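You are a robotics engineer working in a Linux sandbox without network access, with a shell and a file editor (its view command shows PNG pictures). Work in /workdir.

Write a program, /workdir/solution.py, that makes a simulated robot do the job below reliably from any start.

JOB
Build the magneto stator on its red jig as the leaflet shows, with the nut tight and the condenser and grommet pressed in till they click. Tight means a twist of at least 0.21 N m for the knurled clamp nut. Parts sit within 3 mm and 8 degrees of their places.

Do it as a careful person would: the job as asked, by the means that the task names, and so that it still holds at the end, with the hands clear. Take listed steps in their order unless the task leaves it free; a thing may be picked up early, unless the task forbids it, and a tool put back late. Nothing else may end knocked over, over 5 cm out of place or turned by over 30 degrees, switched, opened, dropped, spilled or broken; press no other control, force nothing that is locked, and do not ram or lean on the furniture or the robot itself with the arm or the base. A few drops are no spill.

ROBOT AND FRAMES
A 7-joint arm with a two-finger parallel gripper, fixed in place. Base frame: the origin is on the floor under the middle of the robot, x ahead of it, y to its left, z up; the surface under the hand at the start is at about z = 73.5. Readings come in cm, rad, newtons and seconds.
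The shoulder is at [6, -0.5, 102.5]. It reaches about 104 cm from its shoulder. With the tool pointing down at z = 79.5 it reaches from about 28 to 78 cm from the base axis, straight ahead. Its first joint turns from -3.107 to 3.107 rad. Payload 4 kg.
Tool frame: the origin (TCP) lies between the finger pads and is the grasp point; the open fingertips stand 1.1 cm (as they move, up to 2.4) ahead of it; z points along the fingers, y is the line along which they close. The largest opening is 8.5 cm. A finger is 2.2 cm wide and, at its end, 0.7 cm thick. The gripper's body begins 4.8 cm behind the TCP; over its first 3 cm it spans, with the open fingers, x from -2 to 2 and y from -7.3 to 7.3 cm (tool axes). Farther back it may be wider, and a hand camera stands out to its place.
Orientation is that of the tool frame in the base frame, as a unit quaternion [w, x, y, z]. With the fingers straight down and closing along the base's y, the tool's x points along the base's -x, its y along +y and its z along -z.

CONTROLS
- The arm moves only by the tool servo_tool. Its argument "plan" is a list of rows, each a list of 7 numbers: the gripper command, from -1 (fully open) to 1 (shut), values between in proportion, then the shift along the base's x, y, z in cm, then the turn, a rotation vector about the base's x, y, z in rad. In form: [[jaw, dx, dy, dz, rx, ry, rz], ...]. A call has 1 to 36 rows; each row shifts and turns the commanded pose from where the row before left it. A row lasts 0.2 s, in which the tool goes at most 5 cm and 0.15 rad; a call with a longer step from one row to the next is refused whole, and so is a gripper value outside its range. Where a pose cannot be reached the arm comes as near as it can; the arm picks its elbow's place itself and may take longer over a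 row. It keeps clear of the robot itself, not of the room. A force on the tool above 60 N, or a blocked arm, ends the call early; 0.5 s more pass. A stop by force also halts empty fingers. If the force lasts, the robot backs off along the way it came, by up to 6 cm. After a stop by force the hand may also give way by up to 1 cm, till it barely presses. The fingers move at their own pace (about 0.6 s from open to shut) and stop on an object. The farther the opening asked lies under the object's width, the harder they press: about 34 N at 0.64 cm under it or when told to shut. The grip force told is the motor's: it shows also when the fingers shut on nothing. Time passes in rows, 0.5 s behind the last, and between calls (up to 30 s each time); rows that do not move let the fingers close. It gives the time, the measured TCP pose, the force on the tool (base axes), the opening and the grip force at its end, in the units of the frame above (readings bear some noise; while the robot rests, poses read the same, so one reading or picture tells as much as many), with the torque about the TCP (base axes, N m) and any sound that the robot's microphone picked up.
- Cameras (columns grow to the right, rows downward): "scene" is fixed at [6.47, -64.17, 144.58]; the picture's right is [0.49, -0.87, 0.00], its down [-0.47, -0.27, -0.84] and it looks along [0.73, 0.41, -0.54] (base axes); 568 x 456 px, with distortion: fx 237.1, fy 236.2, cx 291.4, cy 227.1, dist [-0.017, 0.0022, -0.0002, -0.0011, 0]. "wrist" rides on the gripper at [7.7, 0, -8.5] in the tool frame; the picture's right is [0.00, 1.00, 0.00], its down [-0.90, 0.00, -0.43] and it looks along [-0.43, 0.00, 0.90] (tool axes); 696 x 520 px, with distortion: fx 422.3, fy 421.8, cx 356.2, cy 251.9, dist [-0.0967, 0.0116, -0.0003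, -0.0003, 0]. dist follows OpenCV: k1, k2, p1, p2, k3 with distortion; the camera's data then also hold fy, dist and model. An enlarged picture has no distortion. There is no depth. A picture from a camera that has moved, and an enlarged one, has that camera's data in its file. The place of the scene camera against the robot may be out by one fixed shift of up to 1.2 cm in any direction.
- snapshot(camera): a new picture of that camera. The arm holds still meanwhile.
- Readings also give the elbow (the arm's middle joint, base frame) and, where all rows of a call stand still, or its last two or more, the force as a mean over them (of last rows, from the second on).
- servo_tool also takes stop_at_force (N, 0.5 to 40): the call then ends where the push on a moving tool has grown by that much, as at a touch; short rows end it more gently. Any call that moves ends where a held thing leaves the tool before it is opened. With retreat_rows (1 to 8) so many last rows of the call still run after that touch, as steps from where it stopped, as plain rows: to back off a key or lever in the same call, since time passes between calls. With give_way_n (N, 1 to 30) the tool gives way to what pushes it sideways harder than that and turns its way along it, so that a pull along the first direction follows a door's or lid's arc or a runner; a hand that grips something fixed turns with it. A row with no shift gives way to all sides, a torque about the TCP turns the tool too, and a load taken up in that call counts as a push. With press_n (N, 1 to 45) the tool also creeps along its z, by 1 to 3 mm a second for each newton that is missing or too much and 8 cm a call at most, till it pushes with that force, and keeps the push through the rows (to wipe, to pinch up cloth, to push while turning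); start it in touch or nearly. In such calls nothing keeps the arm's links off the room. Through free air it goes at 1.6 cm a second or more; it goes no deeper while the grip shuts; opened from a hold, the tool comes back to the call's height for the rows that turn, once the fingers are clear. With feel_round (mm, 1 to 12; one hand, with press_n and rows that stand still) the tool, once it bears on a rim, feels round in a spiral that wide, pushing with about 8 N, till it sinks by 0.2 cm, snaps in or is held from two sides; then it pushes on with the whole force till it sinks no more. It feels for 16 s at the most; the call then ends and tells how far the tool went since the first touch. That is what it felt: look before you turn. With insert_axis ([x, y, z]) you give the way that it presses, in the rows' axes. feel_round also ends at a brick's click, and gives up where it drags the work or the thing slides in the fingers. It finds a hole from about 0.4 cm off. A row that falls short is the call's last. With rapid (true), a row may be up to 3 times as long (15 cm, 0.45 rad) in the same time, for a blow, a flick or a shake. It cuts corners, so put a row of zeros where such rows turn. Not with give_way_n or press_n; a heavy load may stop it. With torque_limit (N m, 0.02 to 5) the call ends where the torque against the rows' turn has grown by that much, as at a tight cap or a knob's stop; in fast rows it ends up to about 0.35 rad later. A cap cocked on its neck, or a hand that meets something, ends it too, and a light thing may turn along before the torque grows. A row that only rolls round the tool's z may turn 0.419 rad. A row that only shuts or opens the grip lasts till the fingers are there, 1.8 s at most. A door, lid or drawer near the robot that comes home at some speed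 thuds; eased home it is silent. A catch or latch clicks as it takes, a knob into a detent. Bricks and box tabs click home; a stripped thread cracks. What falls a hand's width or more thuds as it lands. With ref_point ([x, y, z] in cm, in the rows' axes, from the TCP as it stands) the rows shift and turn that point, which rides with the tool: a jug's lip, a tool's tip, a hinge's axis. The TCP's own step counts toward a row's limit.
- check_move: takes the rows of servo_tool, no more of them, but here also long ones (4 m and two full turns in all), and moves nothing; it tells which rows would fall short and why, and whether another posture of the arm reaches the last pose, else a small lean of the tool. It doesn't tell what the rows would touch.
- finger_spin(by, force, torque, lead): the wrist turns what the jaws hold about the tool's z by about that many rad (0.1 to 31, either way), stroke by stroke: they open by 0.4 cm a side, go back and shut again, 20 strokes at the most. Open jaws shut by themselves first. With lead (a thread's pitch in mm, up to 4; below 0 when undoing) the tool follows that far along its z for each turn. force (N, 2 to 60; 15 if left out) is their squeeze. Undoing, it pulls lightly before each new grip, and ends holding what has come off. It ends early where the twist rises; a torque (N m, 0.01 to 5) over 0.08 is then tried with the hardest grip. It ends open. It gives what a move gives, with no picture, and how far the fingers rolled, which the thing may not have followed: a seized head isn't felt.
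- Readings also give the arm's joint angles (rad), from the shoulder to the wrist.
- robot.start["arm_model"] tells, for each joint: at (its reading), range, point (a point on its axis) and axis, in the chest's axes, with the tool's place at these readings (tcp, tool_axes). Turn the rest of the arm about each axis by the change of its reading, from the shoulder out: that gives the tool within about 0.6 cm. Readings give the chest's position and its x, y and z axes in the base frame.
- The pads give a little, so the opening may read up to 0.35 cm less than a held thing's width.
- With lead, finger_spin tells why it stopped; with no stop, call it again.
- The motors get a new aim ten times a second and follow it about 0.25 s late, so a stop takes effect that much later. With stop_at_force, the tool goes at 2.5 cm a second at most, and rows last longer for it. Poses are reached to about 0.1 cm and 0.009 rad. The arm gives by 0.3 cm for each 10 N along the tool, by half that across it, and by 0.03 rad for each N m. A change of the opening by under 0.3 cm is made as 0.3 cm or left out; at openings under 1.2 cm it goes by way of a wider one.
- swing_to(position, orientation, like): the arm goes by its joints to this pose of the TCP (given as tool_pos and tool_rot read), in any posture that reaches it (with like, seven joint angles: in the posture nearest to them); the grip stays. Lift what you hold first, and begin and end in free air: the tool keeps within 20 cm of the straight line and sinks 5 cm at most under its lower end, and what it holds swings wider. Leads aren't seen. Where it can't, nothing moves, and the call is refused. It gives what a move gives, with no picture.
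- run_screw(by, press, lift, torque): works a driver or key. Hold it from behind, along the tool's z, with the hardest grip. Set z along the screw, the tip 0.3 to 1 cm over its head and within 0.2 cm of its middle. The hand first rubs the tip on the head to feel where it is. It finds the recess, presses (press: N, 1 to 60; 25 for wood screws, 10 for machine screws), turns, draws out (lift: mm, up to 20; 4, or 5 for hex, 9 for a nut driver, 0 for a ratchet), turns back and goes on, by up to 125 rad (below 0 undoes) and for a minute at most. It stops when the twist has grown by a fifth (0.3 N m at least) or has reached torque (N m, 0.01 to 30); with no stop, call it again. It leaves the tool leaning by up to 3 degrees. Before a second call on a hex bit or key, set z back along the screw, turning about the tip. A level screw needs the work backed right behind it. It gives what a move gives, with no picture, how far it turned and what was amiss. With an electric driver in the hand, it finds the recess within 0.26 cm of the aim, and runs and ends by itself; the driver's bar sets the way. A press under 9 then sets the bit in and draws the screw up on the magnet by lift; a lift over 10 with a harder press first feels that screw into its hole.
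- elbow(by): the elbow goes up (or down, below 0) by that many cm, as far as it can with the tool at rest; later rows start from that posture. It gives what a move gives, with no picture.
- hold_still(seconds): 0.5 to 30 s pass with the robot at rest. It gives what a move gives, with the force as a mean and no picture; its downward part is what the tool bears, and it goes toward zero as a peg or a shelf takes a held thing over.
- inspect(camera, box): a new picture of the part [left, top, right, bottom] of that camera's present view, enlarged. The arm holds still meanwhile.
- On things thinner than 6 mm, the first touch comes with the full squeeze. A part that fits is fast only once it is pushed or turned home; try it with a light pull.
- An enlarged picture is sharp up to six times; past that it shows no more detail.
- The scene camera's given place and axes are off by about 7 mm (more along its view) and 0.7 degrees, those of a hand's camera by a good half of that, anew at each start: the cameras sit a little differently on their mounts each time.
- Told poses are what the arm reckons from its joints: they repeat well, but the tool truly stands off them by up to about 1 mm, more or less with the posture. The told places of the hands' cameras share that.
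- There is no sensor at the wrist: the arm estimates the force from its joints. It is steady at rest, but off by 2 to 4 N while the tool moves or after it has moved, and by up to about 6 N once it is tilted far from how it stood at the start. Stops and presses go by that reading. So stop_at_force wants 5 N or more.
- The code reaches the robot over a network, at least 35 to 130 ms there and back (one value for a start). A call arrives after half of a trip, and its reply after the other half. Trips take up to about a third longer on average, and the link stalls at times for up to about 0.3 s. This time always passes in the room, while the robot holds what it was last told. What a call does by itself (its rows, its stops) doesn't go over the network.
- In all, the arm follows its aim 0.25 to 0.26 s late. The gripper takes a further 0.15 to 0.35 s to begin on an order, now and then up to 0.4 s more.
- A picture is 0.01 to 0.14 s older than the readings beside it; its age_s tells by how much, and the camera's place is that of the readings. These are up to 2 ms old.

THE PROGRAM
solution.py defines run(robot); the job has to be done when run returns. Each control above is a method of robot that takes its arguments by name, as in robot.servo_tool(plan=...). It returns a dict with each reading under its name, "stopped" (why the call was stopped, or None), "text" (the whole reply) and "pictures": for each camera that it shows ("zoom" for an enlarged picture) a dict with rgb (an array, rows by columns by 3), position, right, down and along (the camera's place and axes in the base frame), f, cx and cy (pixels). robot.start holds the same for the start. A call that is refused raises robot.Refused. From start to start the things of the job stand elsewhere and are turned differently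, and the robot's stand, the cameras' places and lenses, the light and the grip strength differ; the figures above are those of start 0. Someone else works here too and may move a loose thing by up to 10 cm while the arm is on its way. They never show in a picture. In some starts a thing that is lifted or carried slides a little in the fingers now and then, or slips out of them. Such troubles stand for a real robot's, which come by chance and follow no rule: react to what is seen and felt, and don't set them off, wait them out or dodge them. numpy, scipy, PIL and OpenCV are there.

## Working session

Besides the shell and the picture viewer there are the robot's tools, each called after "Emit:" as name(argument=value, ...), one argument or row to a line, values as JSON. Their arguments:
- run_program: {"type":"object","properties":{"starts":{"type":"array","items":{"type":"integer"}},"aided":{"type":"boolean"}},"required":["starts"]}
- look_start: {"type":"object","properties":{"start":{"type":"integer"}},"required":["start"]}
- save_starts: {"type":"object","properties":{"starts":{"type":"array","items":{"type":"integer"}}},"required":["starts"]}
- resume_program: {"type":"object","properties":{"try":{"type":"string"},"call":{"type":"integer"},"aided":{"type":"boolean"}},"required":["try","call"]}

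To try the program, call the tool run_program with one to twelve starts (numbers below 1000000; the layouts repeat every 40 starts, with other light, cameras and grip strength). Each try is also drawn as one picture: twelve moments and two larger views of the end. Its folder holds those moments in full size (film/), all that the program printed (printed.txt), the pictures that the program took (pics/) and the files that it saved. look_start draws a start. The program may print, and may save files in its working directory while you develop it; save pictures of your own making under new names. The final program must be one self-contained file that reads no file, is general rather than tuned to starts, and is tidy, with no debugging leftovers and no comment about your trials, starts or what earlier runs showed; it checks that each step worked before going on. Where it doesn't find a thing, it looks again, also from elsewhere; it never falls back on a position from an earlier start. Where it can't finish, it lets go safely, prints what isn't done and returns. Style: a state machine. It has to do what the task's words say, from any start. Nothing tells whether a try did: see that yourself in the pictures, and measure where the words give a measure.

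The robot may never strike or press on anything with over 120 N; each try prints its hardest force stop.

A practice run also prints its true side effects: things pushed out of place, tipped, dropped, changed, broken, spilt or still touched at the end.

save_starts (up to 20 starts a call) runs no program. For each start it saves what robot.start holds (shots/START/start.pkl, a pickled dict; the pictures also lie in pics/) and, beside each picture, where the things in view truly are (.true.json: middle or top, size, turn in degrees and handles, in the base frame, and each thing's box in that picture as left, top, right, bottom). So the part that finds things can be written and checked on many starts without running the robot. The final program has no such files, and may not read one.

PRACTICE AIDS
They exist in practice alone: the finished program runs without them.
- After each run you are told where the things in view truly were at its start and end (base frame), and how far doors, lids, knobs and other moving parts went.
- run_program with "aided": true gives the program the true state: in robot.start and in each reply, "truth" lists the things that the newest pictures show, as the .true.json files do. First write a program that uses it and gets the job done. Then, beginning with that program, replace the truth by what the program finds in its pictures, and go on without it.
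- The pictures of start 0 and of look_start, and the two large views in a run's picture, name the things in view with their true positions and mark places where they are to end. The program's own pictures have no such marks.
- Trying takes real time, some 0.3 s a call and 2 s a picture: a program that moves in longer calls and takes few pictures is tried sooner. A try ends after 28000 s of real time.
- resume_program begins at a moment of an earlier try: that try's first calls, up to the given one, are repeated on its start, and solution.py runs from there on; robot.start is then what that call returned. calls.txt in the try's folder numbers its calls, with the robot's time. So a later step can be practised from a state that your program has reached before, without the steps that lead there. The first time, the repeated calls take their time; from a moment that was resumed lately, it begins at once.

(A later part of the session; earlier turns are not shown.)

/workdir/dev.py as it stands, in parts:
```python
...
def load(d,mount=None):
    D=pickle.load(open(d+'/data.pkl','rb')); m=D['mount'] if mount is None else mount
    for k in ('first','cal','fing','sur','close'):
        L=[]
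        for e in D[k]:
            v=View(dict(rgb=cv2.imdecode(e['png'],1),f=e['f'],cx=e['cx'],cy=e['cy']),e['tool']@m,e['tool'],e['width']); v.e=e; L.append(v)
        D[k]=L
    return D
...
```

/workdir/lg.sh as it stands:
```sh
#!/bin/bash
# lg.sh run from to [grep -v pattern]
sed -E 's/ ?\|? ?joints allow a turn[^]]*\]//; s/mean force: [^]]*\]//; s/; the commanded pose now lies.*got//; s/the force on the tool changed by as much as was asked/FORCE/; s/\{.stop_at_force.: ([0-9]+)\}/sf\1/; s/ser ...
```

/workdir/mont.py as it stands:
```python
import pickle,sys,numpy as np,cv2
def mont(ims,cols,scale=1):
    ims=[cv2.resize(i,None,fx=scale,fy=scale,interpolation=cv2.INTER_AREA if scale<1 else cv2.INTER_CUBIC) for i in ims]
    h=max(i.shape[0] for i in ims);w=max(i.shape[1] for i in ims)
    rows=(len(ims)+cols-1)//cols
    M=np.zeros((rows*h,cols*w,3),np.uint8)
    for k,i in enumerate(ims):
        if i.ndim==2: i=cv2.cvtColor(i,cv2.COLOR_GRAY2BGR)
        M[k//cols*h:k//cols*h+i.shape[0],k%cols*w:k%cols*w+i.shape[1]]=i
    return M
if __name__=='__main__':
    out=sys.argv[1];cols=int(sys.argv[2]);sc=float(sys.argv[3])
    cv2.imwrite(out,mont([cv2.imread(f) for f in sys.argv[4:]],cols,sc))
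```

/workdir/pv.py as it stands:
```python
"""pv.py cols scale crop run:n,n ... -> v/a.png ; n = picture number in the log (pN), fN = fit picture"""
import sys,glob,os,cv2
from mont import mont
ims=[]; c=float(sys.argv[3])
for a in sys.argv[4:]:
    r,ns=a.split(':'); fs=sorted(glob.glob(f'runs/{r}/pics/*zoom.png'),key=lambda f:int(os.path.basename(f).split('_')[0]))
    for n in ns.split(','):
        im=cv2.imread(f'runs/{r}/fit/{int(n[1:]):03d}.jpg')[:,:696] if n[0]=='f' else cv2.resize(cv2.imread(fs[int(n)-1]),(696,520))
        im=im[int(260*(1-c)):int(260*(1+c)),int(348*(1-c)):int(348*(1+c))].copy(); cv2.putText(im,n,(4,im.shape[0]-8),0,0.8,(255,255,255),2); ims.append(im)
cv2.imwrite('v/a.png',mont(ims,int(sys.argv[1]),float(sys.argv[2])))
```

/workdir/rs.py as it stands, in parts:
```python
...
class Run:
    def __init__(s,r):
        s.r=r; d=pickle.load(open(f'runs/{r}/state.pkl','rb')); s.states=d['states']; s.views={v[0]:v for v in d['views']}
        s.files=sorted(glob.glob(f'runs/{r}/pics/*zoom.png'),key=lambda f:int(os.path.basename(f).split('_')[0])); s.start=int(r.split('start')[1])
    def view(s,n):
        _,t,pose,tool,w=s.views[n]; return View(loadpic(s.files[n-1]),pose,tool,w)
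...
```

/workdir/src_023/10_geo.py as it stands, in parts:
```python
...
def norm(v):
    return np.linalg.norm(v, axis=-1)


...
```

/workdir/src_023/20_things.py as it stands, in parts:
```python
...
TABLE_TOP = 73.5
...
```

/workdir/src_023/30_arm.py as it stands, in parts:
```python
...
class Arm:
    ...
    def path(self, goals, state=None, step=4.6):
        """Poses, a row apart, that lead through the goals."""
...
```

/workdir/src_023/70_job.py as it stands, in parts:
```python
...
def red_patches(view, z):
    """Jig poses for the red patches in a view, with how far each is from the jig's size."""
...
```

```bash
cd /workdir && cat src/30_arm.py src/60_plan.py
```

```text
# ---------------------------------------------------------------- the arm

DOWN = rot_y(PI)
MOST_TILT = 1.06
UPPER_ARM, FOREARM, HAND_LENGTH = 42.08, 31.43, 30.95


def upright(pos, yaw, lean=(0, 0, 0)):
    """A tool pose with the fingers down, turned by yaw and then leaned by a rotation vector."""
    return frame(pos, lean) @ rot_z(yaw) @ DOWN


def yaw_and_lean(T):
    lean = turn_between(-EZ, T[:3, 2])
    flat = turned(T, -lean)
    return np.arctan2(-flat[1, 0], -flat[0, 0]), lean


def tilt_of(T):
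    return np.arccos(np.clip(-T[2, 2], -1, 1))


class Arm:
    """Moves the tool, and keeps the newest readings and the pose that the motors aim at."""

    def __init__(self, robot):
        self.robot, self.asked, self.clicked = robot, OPEN, False
        joints = np.array(robot.start['arm_model']['point']) + robot.start['chest position']
        self.shoulder = np.r_[joints[0, :2], joints[1, 2]]
        self.read(robot.start)

    def read(self, reply):
        w, x, y, z = reply['tool_rot']
        self.pose = self.aim = frame(reply['tool_pos'], Rotation.from_quat([x, y, z, w]).as_rotvec())
        self.width = float(reply['grip_width'])
        self.force = np.array(reply['contact_force'], float)
        self.joints = reply['joint angles']
        roll = self.joints[6] + PI
        self.roll = roll + wrap(self.posture(self.pose)[3] - roll)
        self.stopped = reply['stopped']
        heard = reply.get('heard', '')
        self.clicked = (self.clicked or 'snap' in heard or 'click' in heard) and 'pop' not in heard
        return not self.stopped

    def call(self, control, **arguments):
        return self.read(getattr(self.robot, control)(**arguments))

    def posture(self, T):
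        """With the elbow up: the wrist's distance, its bend, its twist and its roll (0 to 2 pi)."""
        x, z = T[:3, 0], T[:3, 2]
        to = T[:3, 3] - HAND_LENGTH * z - self.shoulder
        far = math.hypot(*to)
        along = to / far
        side = np.array([-to[1], to[0], 0]) / math.hypot(*to[:2])
        foot = (UPPER_ARM ** 2 - FOREARM ** 2 + far ** 2) / (2 * far)
        fore = (far - foot) * along - math.sqrt(max(UPPER_ARM ** 2 - foot ** 2, 0)) * cross(along, side)
        hinge = cross(fore, z)
        size = math.hypot(*hinge) + 1e-9
        return (far, math.atan2(size, fore @ z), math.acos(side @ hinge / size),
                math.atan2(-x @ hinge, x @ cross(hinge, z)) % (2 * PI))

    def reaches(self, T):
        far, bend, twist, _ = self.posture(T)
        return 26 < far < 71.7 and 0.1 + 0.25 * twist < bend < 1.95 and twist < 1.8

    def passes(self, T):
        far, bend, twist, _ = self.posture(T)
        return 25 < far < 72.7 and 0.05 + 0.15 * twist < bend < 2.0 and twist < 1.9

    def awkward(self, T):
        """Grows as the pose nears the end of the last joint's range, or a stretched arm or wrist."""
        far, bend, _, roll = self.posture(T)
        return 5 * max(abs(roll - PI) - 2.8, 0) + 0.3 * max(far - 68, 0) + 5 * max(0.6 - bend, 0)

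    def roll_to(self, goal, roll):
        """The roll with which to arrive at the goal from this roll, and the effort of it."""
        end = self.posture(goal)[3]
        return min(((abs(e - roll) + 12 * max(abs(e - PI) - 2.95, 0), e)
                    for e in (end - 2 * PI, end, end + 2 * PI)))[::-1]

    def effort(self, goal):
        return self.roll_to(goal, self.roll)[1]

    def between(self, start, roll, goal):
        """The straight way to the goal that the last joint can follow, and the angle turned on it."""
        (yaw0, lean0), (yaw1, lean1) = yaw_and_lean(start), yaw_and_lean(goal)
        a, b = start[:3, 3], goal[:3, 3]
        bearings = [np.arctan2(*(p - self.shoulder)[1::-1]) for p in (a, b)]
        swing = self.roll_to(goal, roll)[0] - roll + bearings[1] - bearings[0]
        swing += wrap(yaw1 - yaw0 - swing)
        return (lambda s: upright(a + (b - a) * s, yaw0 + swing * s, lean0 + (lean1 - lean0) * s),
                np.hypot(swing, 1.2 * norm(lean1 - lean0)))

    def path(self, goals, state=None, step=4.6):
        """Poses, a row apart, that lead through the goals."""
        (pose, roll), poses = state or (self.aim, self.roll), []
        for goal in goals:
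            way, angle = self.between(pose, roll, goal)
            rows = max(gap(pose, goal)[0] / step, angle / 0.13)
            speeds = np.r_[0.5, np.ones(int(np.ceil(rows)) - 1), 0.5] if rows > 0.5 else np.ones(1)
            poses += [way(s) for s in np.cumsum(speeds) / speeds.sum()]
            pose, roll = goal, self.roll_to(goal, roll)[0]
        return poses

    def follow(self, poses, **options):
        """Runs through the poses; False if the move was stopped."""
        jaw = float(np.clip(1 - 2 * self.asked / OPEN, -1, 1))
        for k in range(0, len(poses), 36):
            some = poses[k:k + 36]
            rows = [[jaw, *np.r_[b[:3, 3] - a[:3, 3], turn_of(b @ inv(a))].round(5).tolist()]
                    for a, b in zip([self.aim, *some], some)]
            if not self.call('servo_tool', plan=rows, **options):
                return False
            off = step_between(some[-1], self.pose)
            if norm(off[:3]) < 0.25 and norm(off[3:]) < 0.03 and 'press_n' not in options:
                self.aim = stepped(some[-1], off * 0.2 * (norm(self.force) < 5))
        return True

    def move(self, *goals, step=4.6, **options):
        return self.follow(self.path(goals, step=step), **options)

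    def face_front(self):
        """Swings the arm round if its shoulder faces backward, where the first joint soon runs out."""
        bearing = np.arctan2(*(self.pose[:3, 3] - self.shoulder)[1::-1])
        if abs(self.joints[0] - bearing) > PI / 2:
            x, y, z, w = Rotation.from_matrix(self.pose[:3, :3]).as_quat()
            self.call('swing_to', position=self.pose[:3, 3].tolist(), orientation=[w, x, y, z],
                      like=[bearing, 0.4, 0, 1.4, 0, 1.3, self.posture(self.pose)[3] - PI])

    def creep(self, goal, force=6, step=0.12):
        """Moves slowly; returns whether something was met on the way."""
        return not self.move(goal, step=step, stop_at_force=force)

    def grip(self, width):
        """Opens or shuts the fingers to that width; 0 squeezes."""
        self.asked = width
        self.follow([self.aim])

    def feel(self):
        """Feels round for the hole that the held part bears beside, and pushes it down into it."""
        self.follow([self.aim] * 2, press_n=10, feel_round=2, insert_axis=[0, 0, -1])

    def bear_down(self, force):
        """Keeps up a push straight down. A loaded arm gives outward, so it is aimed a little inward."""
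        way = unit(0.25 * unit((self.shoulder - self.pose[:3, 3]) * (1, 1, 0)) - EZ)
        return self.follow([self.aim] * 4, press_n=force, insert_axis=way.tolist())

    def meets_twist(self, torque):
        """Whether a short, slow turn to the right meets that much torque."""
        self.follow([turned(self.aim, -0.02 * k * EZ) for k in range(1, 19)], torque_limit=torque)
        return 'torque' in str(self.stopped)


# ---------------------------------------------------------------- planning grips and ways

NOTHING = np.zeros((0, 3))
DETOUR = 6


class Grip:
    """The tool's pose in the frame of the part that it holds, with the opening.

    Only a grip that is square to the part's faces will do for building it in.
    """

    def __init__(self, kind, at, width, square=True):
        self.kind, self.at, self.width, self.square = kind, at, width, square

    def part(self, tool):
        return Part(self.kind, tool @ inv(self.at))


def grips_round(pinch, angle):
    """Tool poses, in a part's frame, that hold two faces from this angle; and how poorly each does."""
    at, width, a, b = pinch
    faces = apply(rot_y(-angle), np.mgrid[-a:a:5j, 0:1, -b:b:9j].reshape(3, -1).T)
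    aside, deep = np.meshgrid([0, 0.3, -0.3, 0.6, -0.6, 0.85, -0.85], np.arange(-0.3, 1.45, 0.1))
    aside, deep = aside.reshape(-1, 1), deep.reshape(-1, 1)
    cover = (np.clip((1.1 - abs(faces[:, 0] - aside)) / 0.15, 0, 1) *
             np.clip((deep - faces[:, 2]) / 0.1, 0, 1)).mean(1)
    costs = 3 * (1 - cover) ** 2 + 0.2 * abs(aside[:, 0]) + 0.8 * aside[:, 0] ** 4 + 0.3 * abs(deep[:, 0] - faces[:, 2].max() - 0.2)
    good = np.flatnonzero(cover > 0.22)
    return np.array([at @ rot_y(angle) @ shift(aside[k, 0], 0, deep[k, 0] - tip(width)) for k in good]), costs[good]


class Planner:
    """Chooses grips, places and ways that keep the hand clear of all that is known."""

    def __init__(self, arm, bench, target=None):
        self.arm, self.bench, self.relief = arm, bench, bench.relief(target)

    def stand_costs(self, tools, width, play, caution=1.0):
        """What it costs to have the hand at each of some poses that lie close together."""
        first = tools[0]
        if not (self.arm.reaches(first) and self.arm.reaches(moved(first, 6 * EZ))):
            return np.full(len(tools), np.inf)
        body = HAND_BODY @ first[:3, :3].T
        body = body[body[:, 2] + first[2, 3] < self.relief.at(body + first[:3, 3], 2.5) + 3]
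        pts = finger_points(round(width, 1), play) @ first[:3, :3].T + tools[:, None, :3, 3]
        free = self.relief.room(pts, 0.1) > 0.1
        if len(body):
            free &= self.relief.room(body + tools[:, None, :3, 3], 0.9) > 0.6
        cramped = sum(self.relief.room(pts, grow) < high for grow, high in ((0.1, 0.18), (0.2, 0.1), (0.4, 0.1)))
        return np.where(free, 0.35 * caution * cramped, np.inf)

    def handiest(self, tools):
        """Of some poses for the empty hand, the one that is the easiest to take."""
        return min(tools, key=lambda T: min(self.stand_costs(T[None], self.arm.asked, 0)[0], 9) +
                   20 * (not self.arm.reaches(T)) + 0.2 * self.arm.effort(T) + 0.3 * self.arm.awkward(T))

    def seat_poses(self, seat, grip):
        """The poses in which a part that is held so may go into its seat."""
        turns = [spin @ same for spin in (SPINS if seat.kind.is_round else SPINS[:1]) for same in seat.kind.same]
        return [pose for pose in (seat.pose @ T for T in turns) if tilt_of(pose @ grip) < seat.tilt]

    def seat_costs(self, seat, pose, grips, width, play=0.3, leeway=0.0):
        pose = moved(pose, EZ * leeway)
        tools = moved(pose, -seat.way * seat.spare) @ grips
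        costs = self.stand_costs(tools, width, play, 0.4) + 0.8 * tilt_of(tools[0]) / max(seat.tilt, 0.2)
        if seat.kind is NUT:
            costs += np.where(norm((tools[:, :3, 3] - seat.middle)[:, :2]) > 0.15, np.inf, 0)
        if seat.kind in COILS:
            costs += 0 if abs(tools[0, :3, 1] @ seat.way) < 0.3 else np.inf
            costs += self.stand_costs(moved(pose, -seat.way * seat.run) @ grips, width, 0, 0.2)
        return costs + 0.3 * self.arm.awkward(tools[0])

    def rests(self, kind, grips, width):
        """For each way of setting the part down from these grips: its turn, the flips left, drops and costs."""
        tool = grips[0, :3, :3]
        for axis, flips in kind.ways_to_lie(tool[:, 2]):
            if abs(axis @ tool[:, 1]) < 0.5 and axis @ tool[:, 2] > np.cos(MOST_TILT):
                floor = (kind.model.corners @ axis).max() - grips[:, :3, 3] @ axis
                drops = np.maximum((finger_points(round(width, 1), 0.45) @ (axis @ tool)).max() + 0.15 - floor, 0)
                fits = drops < (0.9 if flips else {PEG: 0.01, GROMMET: 0.45, CONDENSER: 0.2}.get(kind, 0.9))
                fits &= kind is not PEG or flips > 0 or axis @ tool[:, 2] > 0.95
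                fits &= (HAND_BODY @ (axis @ tool)).max() + 0.7 < floor + drops
                costs = DETOUR * (flips + 1) + 2.5 * drops + 2 * (1 - axis @ tool[:, 2])
                yield frame(turn=turn_between(axis, -EZ)), flips, drops, np.where(fits, costs, np.inf)

    def use_costs(self, seat, kind, grips, width):
        """What each grip costs once the part is up: in its seat, or else at a stop on the way there."""
        costs = [np.full(len(grips), np.inf)] + [rest[3] for rest in self.rests(kind, grips, width)]
        if seat:
            costs += [self.seat_costs(seat, pose, grips, width) for pose in self.seat_poses(seat, grips[0])]
        for hole in self.bench.stopovers(kind)[::2] if tilt_of(grips[0]) > 0.2 else ():
            costs += [self.seat_costs(hole, pose, grips, width) + DETOUR for pose in self.seat_poses(hole, grips[0])[::2]]
        return np.min(costs, 0)

    def pick(self, part, seat, shunned=(), least=np.inf):
        """The best grip on the part, if one costs under least, and the play to give the fingers."""
        kind, options, tables = part.kind, [], {}
        level = np.arctan2(part.pose[2, 1], part.pose[2, 0])
        for n, (at, width, _, _) in enumerate(kind.pinches):
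            for spin in SPINS if kind.is_round or kind.is_wide else SPINS[::12]:
                spin = rot_z(level * kind.is_round) @ spin
                spin = spin if kind.is_round or kind.is_wide else at @ spin @ inv(at)
                slope = abs((part.pose @ spin @ at)[2, 1])
                for angle in np.arange(72 if slope < 0.5 else 0):
                    tool = part.pose @ spin @ at @ rot_y(angle * PI / 36)
                    if tilt_of(tool) < MOST_TILT and self.arm.reaches(moved(tool, -2 * tool[:3, 2])):
                        cost = slope + 0.5 * tilt_of(tool) + 0.08 * self.arm.effort(tool)
                        cost += 2 * sum(gap(tool, T)[1] < 0.4 for T in shunned if gap(tool, T)[0] < 4)
                        options.append((cost + 0.3 * self.arm.awkward(tool), n, angle, spin))
        best = None
        for cost, n, angle, spin in sorted(options, key=lambda option: option[0]):
            if cost > least:
                break
            width, key = kind.pinches[n][1], (n, angle, kind.is_round or spin.tobytes())
            if (n, angle) not in tables:
                tables[n, angle] = grips_round(kind.pinches[n], angle * PI / 36)
            grips, costs = tables[n, angle]
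            if key not in tables:
                tables[key] = self.use_costs(seat, kind, spin @ grips, width)
            costs = cost + costs + tables[key]
            grips, costs = spin @ grips[costs < least], costs[costs < least]
            for play, extra in ((0.55, 0), (0.25, 0.7)) if len(grips) else ():
                total = costs + extra + self.stand_costs(part.pose @ grips, width, play)
                if total.min() < least:
                    best, least = (Grip(kind, grips[total.argmin()], width), play), total.min()
        return best

    def clutch(self, part, shunned=()):
        """Any hold that has room and is good enough to move the part, square to its faces or not."""
        pts, options = apply(part.pose, part.kind.model.corners), []
        slides = np.array([shift(x, 0, z) for x in (0, 0.3, -0.3, 0.6, -0.6) for z in (0.3, 0.15, 0)])
        for yaw, lean, heel in product(np.arange(36) * PI / 18, np.arange(-5, 6) * 0.15, (0, 0.22, -0.22)):
            T = upright(part.middle, yaw) @ rot_x(heel) @ rot_y(lean)
            own = apply(inv(T), pts)
            a, b = (own[side > side.max() - 0.1] for side in (own[:, 1], -own[:, 1]))
            width, deep = np.ptp(own[:, 1]), max(a[:, 2].min(), b[:, 2].min(), -0.4) + 0.1
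            skew = norm(np.maximum(np.maximum(a.min(0) - b.max(0), b.min(0) - a.max(0)), 0)[::2]) / width
            if skew < 0.45:
                middle = (a.mean(0) + b.mean(0)) / 2
                tools = T @ shift(middle[0], middle[1], deep - tip(width)) @ slides
                costs = self.stand_costs(tools, width, 0.2) + np.repeat([0, 0.2, 0.2, 0.6, 0.6], 3)
                costs += np.tile([0, 0.3, 0.8], 5) + 4 * skew + tilt_of(T) + 2 * abs(heel)
                tool = tools[costs.argmin()]
                again = sum(gap(tool, U)[1] < 0.3 and gap(tool, U)[0] < 4 for U in shunned)
                options.append((costs.min() + 2 * again + 0.08 * self.arm.effort(tool), tool, width))
        cost, tool, width = min(options, key=lambda option: option[0])
        return (Grip(part.kind, inv(part.pose) @ tool, width, False), 0.2) if cost < np.inf else None

    def entry(self, seats, grip):
        """The seat that the held part can best go into as it is held, and its pose in there."""
        options = [(self.seat_costs(seat, pose, grip.at[None], grip.width)[0] +
                    0.08 * self.arm.effort(pose @ grip.at), seat, pose)
                   for seat in seats if seat.kind is grip.kind and grip.square for pose in self.seat_poses(seat, grip.at)]
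        options = [option for option in options if option[0] < np.inf]
        return min(options, key=lambda option: option[0])[1:] if options else None

    def free_spots(self, radius):
        """Level places with that much room round them, well apart, each with its cost."""
        spots = apply(self.bench.jig.pose, np.mgrid[-24:13:2, -28:29:2, 0:1].reshape(3, -1).T)
        spots[:, 2] = self.relief.at(spots)
        costs = 0.02 * norm(spots - self.arm.pose[:3, 3])
        costs += 0.08 * abs(norm((spots - self.arm.shoulder)[:, :2]) - 54)
        costs += sum(self.relief.at(spots, grow) > spots[:, 2] + 0.1 for grow in (4, 7))
        chosen = []
        for k in np.argsort(costs):
            if (len(chosen) < 16 and spots[k, 2] < self.relief.table + 1.1 and self.relief.level_round(spots[k], radius)
                    and all(norm(spots[k] - spot) > 5 for _, spot in chosen)):
                chosen.append((costs[k], spots[k]))
        return chosen

    def rest_pose(self, grip, seat):
        """A pose in which to let the held part go, such that it can be taken on from there, and its drop."""
        kind, options = grip.kind, []
        spots = self.free_spots(kind.model.radius + 2)
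        for turn, flips, (drop,), (cost,) in self.rests(kind, grip.at[None], grip.width):
            lying = turn @ frame(-kind.model.middle)
            lying = moved(lying, -EZ * apply(lying, kind.model.corners)[:, 2].min())
            for (extra, spot), spin in product(spots, SPINS[::2]):
                pose, outward = moved(spin @ lying, spot), unit((spot - self.arm.shoulder)[:2])
                T = moved(pose, EZ * drop) @ grip.at
                extra += self.stand_costs(T[None], grip.width, 0.45)[0] + abs(pose[:2, 2] @ outward)
                if extra < np.inf:
                    extra += 0.1 * self.arm.effort(T) + 0.3 * self.arm.awkward(T)
                    options.append((min(cost, 30 + drop) + extra, flips, pose, drop))
        tried = []
        for _, flips, pose, drop in sorted(options, key=lambda option: option[0]):
            if len(tried) < 30 and all(gap(pose, T)[0] > 7 or gap(pose, T)[1] > 0.6 for T, _ in tried):
                tried.append((pose, drop))
                if not seat or self.pick(Part(kind, pose), seat, least=DETOUR * (flips + 1) - 0.3):
                    return pose, drop
        return tried[0] if tried else None

    def clear(self, poses, load, width):
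        """Whether hand and load keep well clear all along these poses."""
        pts = np.vstack([HAND_BODY, finger_points(round(width, 1), 0.3)[::3], load])
        return all(self.relief.room(at, 2.5) > 0.9 and at[:, 2].min() > self.relief.table + 4.4
                   for at in (apply(T, pts) for T in poses))

    def route(self, goal, load=NOTHING):
        """Poses that lead up, across and down to the goal, clear of everything; or None."""
        start, roll = self.arm.aim, self.arm.roll
        middle = (start[:3, 3] + goal[:3, 3]) / 2
        inward = unit((self.arm.shoulder - middle) * (1, 1, 0))
        width = max(self.arm.width, self.arm.asked)
        for back in (None, 4, 12):
            low, high = sorted([start[2, 3], goal[2, 3]])
            for z in [*(high + np.array([0, 2, 4, 6.5, 10, 14, 19])), *np.arange(low, high, 1.5)[::-1]]:
                stops = [moved(T, EZ * max(z - T[2, 3], 0)) for T in (start, goal)]
                if back:
                    yaw = yaw_and_lean(self.arm.between(start, roll, goal)[0](0.5))[0]
                    stops.insert(1, upright(np.r_[(middle + back * inward)[:2], z], yaw))
                across = self.arm.path(stops[1:], (stops[0], roll))
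                if all(self.arm.passes(T) for T in across) and self.clear([stops[0], *across], load, width):
                    return self.arm.path([T for T, U in zip([*stops, goal], [start, *stops]) if max(gap(T, U)) > 0.005])
        return None

    def outlooks(self, eyes, point, distance):
        """Tool poses from which the point shows, the handiest first."""
        bearing = np.arctan2(*(point - self.arm.shoulder)[1::-1])
        options = []
        for yaw in bearing + 0.3 + np.arange(12) * PI / 6:
            for slant in (0.3, 0.55, 0.8, 1.0):
                for side in (-0.25, 0, 0.25):
                    T = eyes.viewpoint(point, yaw, distance, slant, side)
                    cost = 0.03 * gap(T, self.arm.pose)[0] + 2 * abs(slant - 0.52) + 0.5 * abs(side)
                    if self.arm.reaches(T):
                        options.append((cost + 0.35 * self.arm.effort(T) + 0.3 * self.arm.awkward(T), T))
        ranked, below = [], point - self.bench.jig.pose[:3, 3]
        for cost, T in options:
            way = unit((T @ eyes.mount)[:3, 3] - point)
            if self.bench.seats[0].filled and below[2] < 0:
                cost += 2 * np.clip(RIM + 2 - norm(below - way * below[2] / way[2]), 0, 3)
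            hidden = self.relief.room(point + way * np.arange(2.2, 15, 0.3)[:, None], 0.4) < 0.3
            if self.clear([T], NOTHING, OPEN):
                ranked.append((cost + 3 * hidden, T, way))
        return ranked
```

```bash
cd /workdir && ./lg.sh 024_start24 1420 1460 | grep -v "#" | cut -c1-200; ./lg.sh 024_start30 1310 1350 | grep -v "#" | cut -c1-200; python3 pv.py 3 0.62 0 024_start24:221,222,223 024_start30:191,192,193
```

```text
1425.2 study condenser [ 7.6 -21.6 -2.3] t90 s20/0.92
1425.2 PICK condenser p222 
1425.2 clutch ('w2.85 tilt0', array([-0.31, 0.59, 0.74]))
1435.0 fit266 pick sup 0.86 seen 15 shift [-0.04 -0.01 0.02] turn [-0.3 0.3 0.2]
1440.3 RECOVER condenser the part has left the fingers p223 
1441.6 CHOOSE condenser p223 
1441.6 SEARCH condenser p223 
1446.3 study condenser [ 7.7 -21.6 -2.3] t90 s24/0.98
1446.3 CHOOSE condenser p224 
1446.3 LOCATE condenser p224 
1452.4 study condenser [ 7.8 -21.7 -2.3] t90 s21/0.93
1452.4 PICK condenser p226 
1452.4 plan w1.60 tilt0 camhi u0.30 d0.20 play0.55
1310.8 fit216 refit sup 0.89 seen 59 shift [0.06 0.03 0.05] turn [0.1 0.1 0.8]
1310.8 fit217 seated sup 0.90 seen 29 shift [0.04 0.1 0.16] turn [ 0.4 -0.8 0.1]
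1310.8 NEXT_SEAT grommet p190 (real 2180 cpu 135)
1310.8 CHOOSE condenser p190 
1310.8 LOCATE condenser p190 
1316.4 study condenser [ 17.1 -16.9 -3.4] t90 s14/0.84
1316.4 PICK condenser p192 
1316.4 clutch ('w2.97 tilt17', array([0.37, 0.4 , 0.84]))
1327.4 fit218 pick sup 0.87 seen 15 shift [ 0.01 -0.07 0.02] turn [-0. 0. 0.2]
1332.1 RECOVER condenser the part has left the fingers p193 
1333.3 CHOOSE condenser p193 
1333.3 SEARCH condenser p193 
1338.2 study condenser [ 17.6 -16.7 -3.4] t90 s17/0.88
1338.2 CHOOSE condenser p194 
1338.2 LOCATE condenser p194 
1344.5 study condenser [ 17.6 -16.6 -3.4] t90 s17/0.94
1344.5 PICK condenser p196 
1344.5 plan w1.60 tilt30 camlo u0.30 d0.10 play0.55
1349.6 fit219 pick sup 0.91 seen 20 shift [ 0.06 -0. 0.01] turn [-0. 0.1 -0.2]Traceback (most recent call last):
  File "/workdir/pv.py", line 9, in <module>
    im=im[int(260*(1-c)):int(260*(1+c)),int(348*(1-c)):int(348*(1+c))].copy(); cv2.putText(im,n,(4,im.shape[0]-8),0,0.8,(255,255,255),2); ims.append(im)
                                                                               ~~~~~~~~~~~^^^^^^^^^^^^^^^^^^^^^^^^^^^^^^^^^^^^^^^^^^^^^^
cv2.error: OpenCV(4.12.0) :-1: error: (-5:Bad argument) in function 'putText'
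> Overload resolution failed:
>  - Layout of the output array img is incompatible with cv::Mat
>  - Expected Ptr<cv::UMat> for argument 'img'
```

```bash
cd /workdir && python3 pv.py 3 0.62 1 024_start24:221,222,223 024_start30:191,192,193
```

```text
(no output)
```

View /workdir/v/a.png

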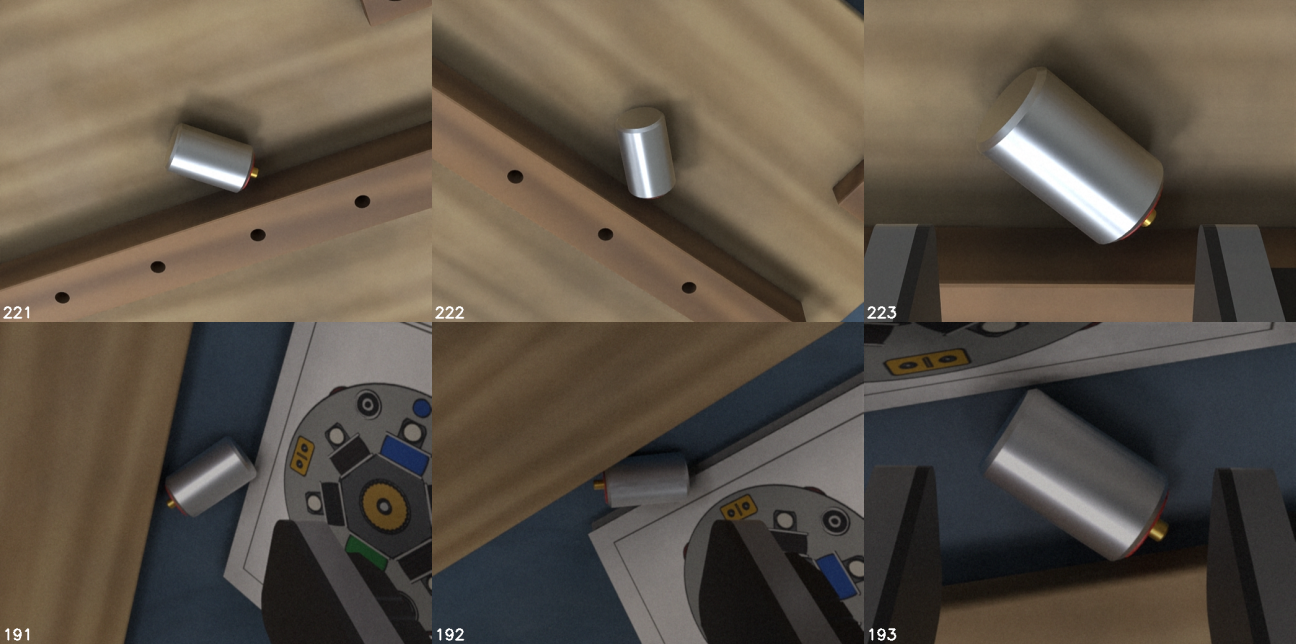

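```bash
cd /workdir && ./lg.sh 024_start23 0 60 | cut -c1-170 | sed -n 9,30p; head -5 runs/024_start23/calls.txt | cut -c1-300; ls runs/024_start23 runs/024_start23/pics | head -20; python3 pv.py 3 0.62 1 024_start23:1,2,4; python3 - <<'E'
import pickle,glob,numpy as np
for f in sorted(glob.glob('shots/*/start.pkl'),key=lambda f:int(f.split('/')[1])):
    s=pickle.load(open(f,'rb')); print(f.split('/')[1],np.round(s['joint angles'],1).tolist(),end='; ')
E
```

```text
 7.4 FIND_JIG p3 
 10.2 #10 10 [ 45.96 -28.73 109.04] F [ 2. 0. -1.] w 8.52 e129 q7 2.7
 10.2 CALIBRATE p4 
 12.3 #12 7 [ 61.77 -19.09 93.73] F [ 0. 0. -1.] w 8.52 e120 q7 2.8
 13.9 #14 5 [52.99 -6.88 90.44] F [ 1. -2. 0.] w 8.52 e122 q7 2.3
 21.8 #16 36 [ 57.27 -16.11 92.22] F [ 1. -1. -0.] w 8.52 e135 q7 -1.5
 22.7 #17 2 [ 57.5 -16.51 92.32] F [ 1. -1. -0.] w 8.52 e135 q7 -1.6
 26.1 #19 14 [ 53.41 -18.67 93.79] F [ 1. -1. 1.] w 8.52 e134 q7 -0.2
 27.7 #21 4 [60.41 -7.32 92.13] F [ 0. -1. -1.] w 8.52 e131 q7 -0.4
 32.1 #23 14 [42.45 -8.28 94.98] F [ 1. -2. -0.] w 8.52 e143 q7 -1.7
 33.4 #24 1 [42.46 -8.28 95. ] F [ 1. -2. -1.] w 5.04 e143 q7 -1.7 
 34.8 #26 1 [42.46 -8.28 95. ] F [ 1. -2. -1.] w 2.04 e143 q7 -1.7 
 34.8 SURVEY p11 
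 36.9 #28 5 [-13.47 15.97 18.89] F [ 2. -1. 0.] w 8.52 e142 q7 -1.8
 38.4 #30 4 [-7.35 16.08 17.89] F [ 1. -0. -1.] w 8.52 e140 q7 -1.9
 40.3 #32 6 [ 8.04 16.66 17.85] F [ 1. -0. -1.] w 8.52 e131 q7 -1.9
 42.2 #34 6 [ 5.55 1.19 17.88] F [-0. -0. 1.] w 8.52 e132 q7 -1.9
 43.7 #36 4 [-2.32 -1.64 18.86] F [ 1. -1. -1.] w 8.52 e137 q7 -1.8
 45.6 #38 6 [-4.45 0.29 17.91] F [ 1. -2. -2.] w 8.52 e138 q7 -1.4
 48.5 #40 11 [-2.65 -2.98 17.82] F [ 0. -1. 0.] w 8.52 e134 q7 -0.4
 50.8 #42 7 [ 6.97 3.47 17.79] F [ 1. -2. -0.] w 8.52 e127 q7 0.2
 53.7 #44 11 [ 8.32 1.76 17.92] F [ 0. -1. -1.] w 8.52 e124 q7 1.3
1 1.6 s servo_tool
2 1.6 s inspect
3 4.2 s servo_tool
4 4.2 s inspect
5 5.0 s servo_tool
runs/024_start23:
calls.txt
film
film.png
fit
log.txt
pics
printed.txt
solution.py
state.pkl

runs/024_start23/pics:
000_scene.json
000_scene.png
000_wrist.json
000_wrist.png
002_zoom.json
002_zoom.png
004_zoom.json
004_zoom.png
0 [-0.0, 0.2, 0.4, 1.5, -0.1, 1.4, -2.7]; 1 [-0.4, 0.5, 0.4, 1.3, -0.2, 1.5, -2.3]; 2 [2.2, -0.9, 1.3, 1.6, 0.8, 1.7, 2.3]; 3 [-0.0, 0.3, -0.6, 1.7, 0.2, 1.2, 2.5]; 4 [0.9, 0.3, -0.0, 1.6, 0.0, 1.3, 2.2]; 5 [0.1, 0.3, -0.6, 1.4, 0.2, 1.5, 2.5]; 6 [2.1, -0.9, 1.3, 1.6, 0.8, 1.7, 2.4]; 7 [0.9, 0.4, 0.0, 1.4, -0.0, 1.3, 2.3]; 8 [0.1, 0.5, 0.7, 1.4, -0.3, 1.4, -2.5]; 9 [0.2, 0.4, 0.8, 1.5, -0.3, 1.3, -2.5]; 10 [-0.8, 0.4, -1.4, 1.6, 0.4, 1.5, 2.5]; 11 [0.6, 0.5, -0.1, 1.2, 0.1, 1.5, 2.4]; 12 [0.8, 0.3, -0.0, 1.5, 0.0, 1.4, 2.3]; 13 [-0.6, 0.5, 0.2, 1.4, -0.1, 1.3, -2.4]; 14 [-0.3, 0.5, 0.5, 1.4, -0.2, 1.4, -2.4]; 15 [0.0, 0.3, -0.6, 1.4, 0.2, 1.5, 2.4]; 16 [0.0, 0.5, 0.7, 1.4, -0.3, 1.4, -2.4]; 17 [-0.6, 0.4, -1.1, 1.5, 0.3, 1.5, 2.6]; 18 [-0.1, 0.4, 0.6, 1.4, -0.2, 1.5, -2.4]; 19 [-1.0, 0.3, -0.0, 1.5, 0.0, 1.3, -2.2]; 20 [-0.5, 0.3, -1.0, 1.5, 0.2, 1.5, 2.6]; 21 [1.1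, 0.3, -0.0, 1.6, 0.0, 1.3, 2.1]; 22 [0.9, 0.2, -0.1, 1.8, 0.0, 1.1, 2.2]; 23 [-0.2, 0.6, -0.8, 1.4, 0.4, 1.4, 2.5]; 24 [-0.1, 0.5, 0.6, 1.3, -0.3, 1.5, -2.4]; 25 [-0.7, 0.3, 0.1, 1.5, -0.0, 1.3, -2.3]; 26 [-0.6, 0.4, -1.1, 1.6, 0.4, 1.4, 2.5]; 27 [-0.4, 0.5, 0.4, 1.3, -0.2, 1.4, -2.3]; 28 [0.3, 0.5, 0.7, 1.4, -0.3, 1.4, -2.7]; 29 [0.5, 0.3, -0.2, 1.4, 0.1, 1.5, 2.5]; 30 [0.3, 0.3, 0.6, 1.4, -0.2, 1.5, -2.9]; 31 [0.7, 0.7, 1.4, 1.6, -0.7, 1.4, -2.3]; 32 [0.8, 0.3, -0.1, 1.7, 0.0, 1.2, 2.3]; 33 [-0.0, 0.2, 0.6, 1.5, -0.1, 1.5, -2.6]; 34 [-0.5, 0.4, 0.4, 1.2, -0.2, 1.5, -2.3]; 35 [1.0, 0.2, -0.0, 1.5, 0.0, 1.4, 2.1]; 36 [2.2, -0.7, 1.4, 1.5, 0.7, 1.7, 2.5]; 37 [2.2, -0.8, 1.4, 1.5, 0.8, 1.7, 2.4]; 38 [0.2, 0.5, 0.7, 1.4, -0.3, 1.4, -2.6]; 39 [-0.4, 0.5, 0.4, 1.3, -0.2, 1.3, -2.4]; 100 [-0.2, 0.2, 0.5, 1.5, -0.1, 1.5, -2.5]; 106 [-0.6, 0.3, 0.2, 1.6, -0.1, 1.3, -2.4]; 140 [-0.5, 0.4, -1.2, 1.5, 0.4, 1.5, 2.5]; 146 [0.4, 0.3, -0.3, 1.7, 0.1, 1.2, 2.4]; 500 [-0.4, 0.5, -1.1, 1.5, 0.4, 1.4, 2.4]; 501 [-0.8, 0.4, -1.1, 1.6, 0.4, 1.4, 2.7]; 502 [-0.3, 0.5, 0.5, 1.3, -0.2, 1.4, -2.3]; 503 [-0.0, 0.5, 0.7, 1.4, -0.3, 1.4, -2.5]; 504 [-0.2, 0.5, 0.5, 1.4, -0.3, 1.3, -2.4]; 505 [0.2, 0.4, 0.6, 1.4, -0.2, 1.4, -2.8]; 506 [-0.0, 0.2, 0.6, 1.5, -0.1, 1.4, -2.5]; 507 [0.2, 0.5, 0.8, 1.4, -0.3, 1.4, -2.6]; 508 [0.6, 0.3, -0.2, 1.6, 0.1, 1.3, 2.4]; 509 [-0.0, 0.2, 0.4, 1.5, -0.1, 1.4, -2.7]; 510 [0.1, 0.5, 0.7, 1.4, -0.3, 1.4, -2.5]; 511 [0.4, 0.5, -0.3, 1.3, 0.1, 1.4, 2.5]; 512 [-0.2, 0.4, -0.9, 1.7, 0.3, 1.2, 2.5]; 513 [-1.0, 0.3, 0.0, 1.5, -0.0, 1.3, -2.1]; 514 [-0.3, 0.4, 0.4, 1.4, -0.2, 1.4, -2.4]; 515 [0.0, 0.3, 0.6, 1.4, -0.2, 1.5, -2.6]; 
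```

View /workdir/v/a.png

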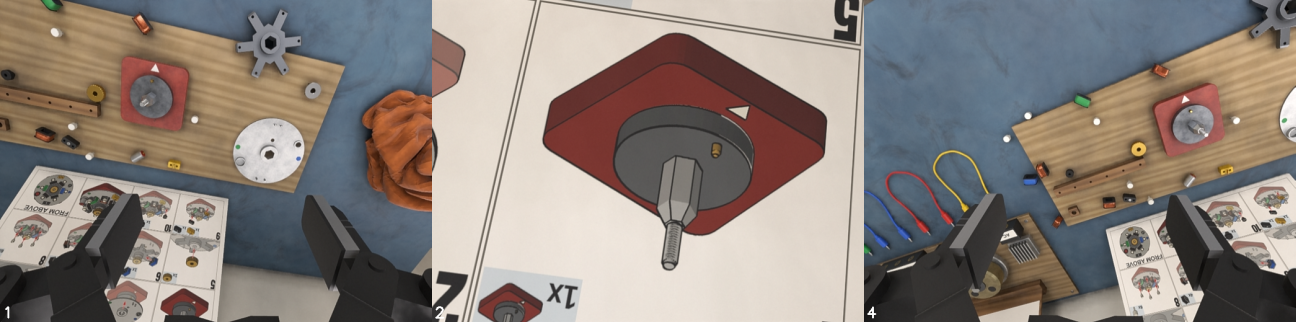

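```bash
cd /workdir && cat dev.py | head -30; cat > q17.py <<'E'
from rs import *
for d in sorted(glob.glob('runs/0[12]*_start*')):
    if not os.path.exists(d+'/state.pkl'): continue
    try: R=Run(d[5:]); S=R.states[0]; v=R.view(1)
    except Exception as e: continue
    ps=red_patches(v,TABLE_TOP+3)
    j=S['jig'][:2,3]
    out=[]
    for m,T in sorted(ps,key=lambda p:p[0])[:3]:
        if m<7: out.append('%s%.1f@%.0f'%('*' if norm(T[:2,3]-j)<3 else '',m,norm(T[:2,3]-(6,0))))
    print(d[9:].replace('start',''),' '.join(out),end=' | ')
E
python3 q17.py
```

```text
import glob,json,os,sys,pickle
_g=globals()
for _f in sorted(glob.glob('/workdir/src/*.py')):
    exec(compile(open(_f).read(),_f,'exec'),_g)
from mont import mont
def loadpic(f):
    d=json.load(open(f[:-4]+'.json')); d['rgb']=cv2.imread(f)[...,::-1].copy(); return d
np.set_printoptions(suppress=True,precision=3,linewidth=160)
def draw(view,edges=(),scores=(),gamma=0.8):
    im=(255*(view.rgb[...,::-1]/255.)**gamma).astype(np.uint8).copy()
    for e,sc in zip(edges,scores):
        for (u,w),s in zip(e.uv,sc): cv2.circle(im,(int(u*8),int(w*8)),8,(0,255,0) if s>.15 else (0,0,255),-1,cv2.LINE_AA,3)
    return im
def over(view,things,gamma=0.8,reach=3):
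    E=[Edges(view,m,p,reach,()) for m,p in things]
    return draw(view,E,[e.match(np.zeros(6),1.5)[1] for e in E],gamma)
def truth(s):
    th={}
    for c in ('scene','wrist'):
        for t in json.load(open(f'/workdir/shots/{s%40}/pics/000_{c}.true.json'))['things']: th[(t['name'],tuple(t['centre']))]=t
    return list(th.values())
def load(d,mount=None):
    D=pickle.load(open(d+'/data.pkl','rb')); m=D['mount'] if mount is None else mount
    for k in ('first','cal','fing','sur','close'):
        L=[]
        for e in D[k]:
            v=View(dict(rgb=cv2.imdecode(e['png'],1),f=e['f'],cx=e['cx'],cy=e['cy']),e['tool']@m,e['tool'],e['width']); v.e=e; L.append(v)
        D[k]=L
    return D
def pfit(make,P,items,free,reaches=(0.4,0.25,0.15,0.1,0.06,0.04,0.03),psig=0.3):
0 *0.9@57 | 1 *1.2@52 4.4@109 | 2 *0.9@55 | 3 *0.9@52 1.6@110 | 4 *1.1@52 | 5 *0.8@52 1.1@110 | 10 *0.6@57 | 12 *0.9@54 3.7@110 | 14 *0.9@57 | 2 *1.0@55 | 6 *0.9@58 | 7 *1.1@52 2.7@111 | 8 *0.7@57 | 9 *1.2@51 3.2@109 | 11 *0.9@52 6.9@114 | 13 *0.8@54 | 15 *0.9@55 | 16 1.3@110 *1.4@52 | 17 *0.7@55 | 18 *0.7@58 | 19 *1.0@51 2.3@109 | 20 *0.8@58 | 6 *0.9@58 | 8 *0.7@57 | 21 *0.5@54 | 22 *1.0@58 | 23 0.5@110 *1.1@53 | 24 *1.0@53 | 25 *0.9@52 | 26 *1.4@53 4.9@111 | 27 *0.9@56 1.5@107 | 28 *1.2@52 3.1@110 | 29 *1.1@52 3.0@112 | 30 *1.0@57 | 
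```

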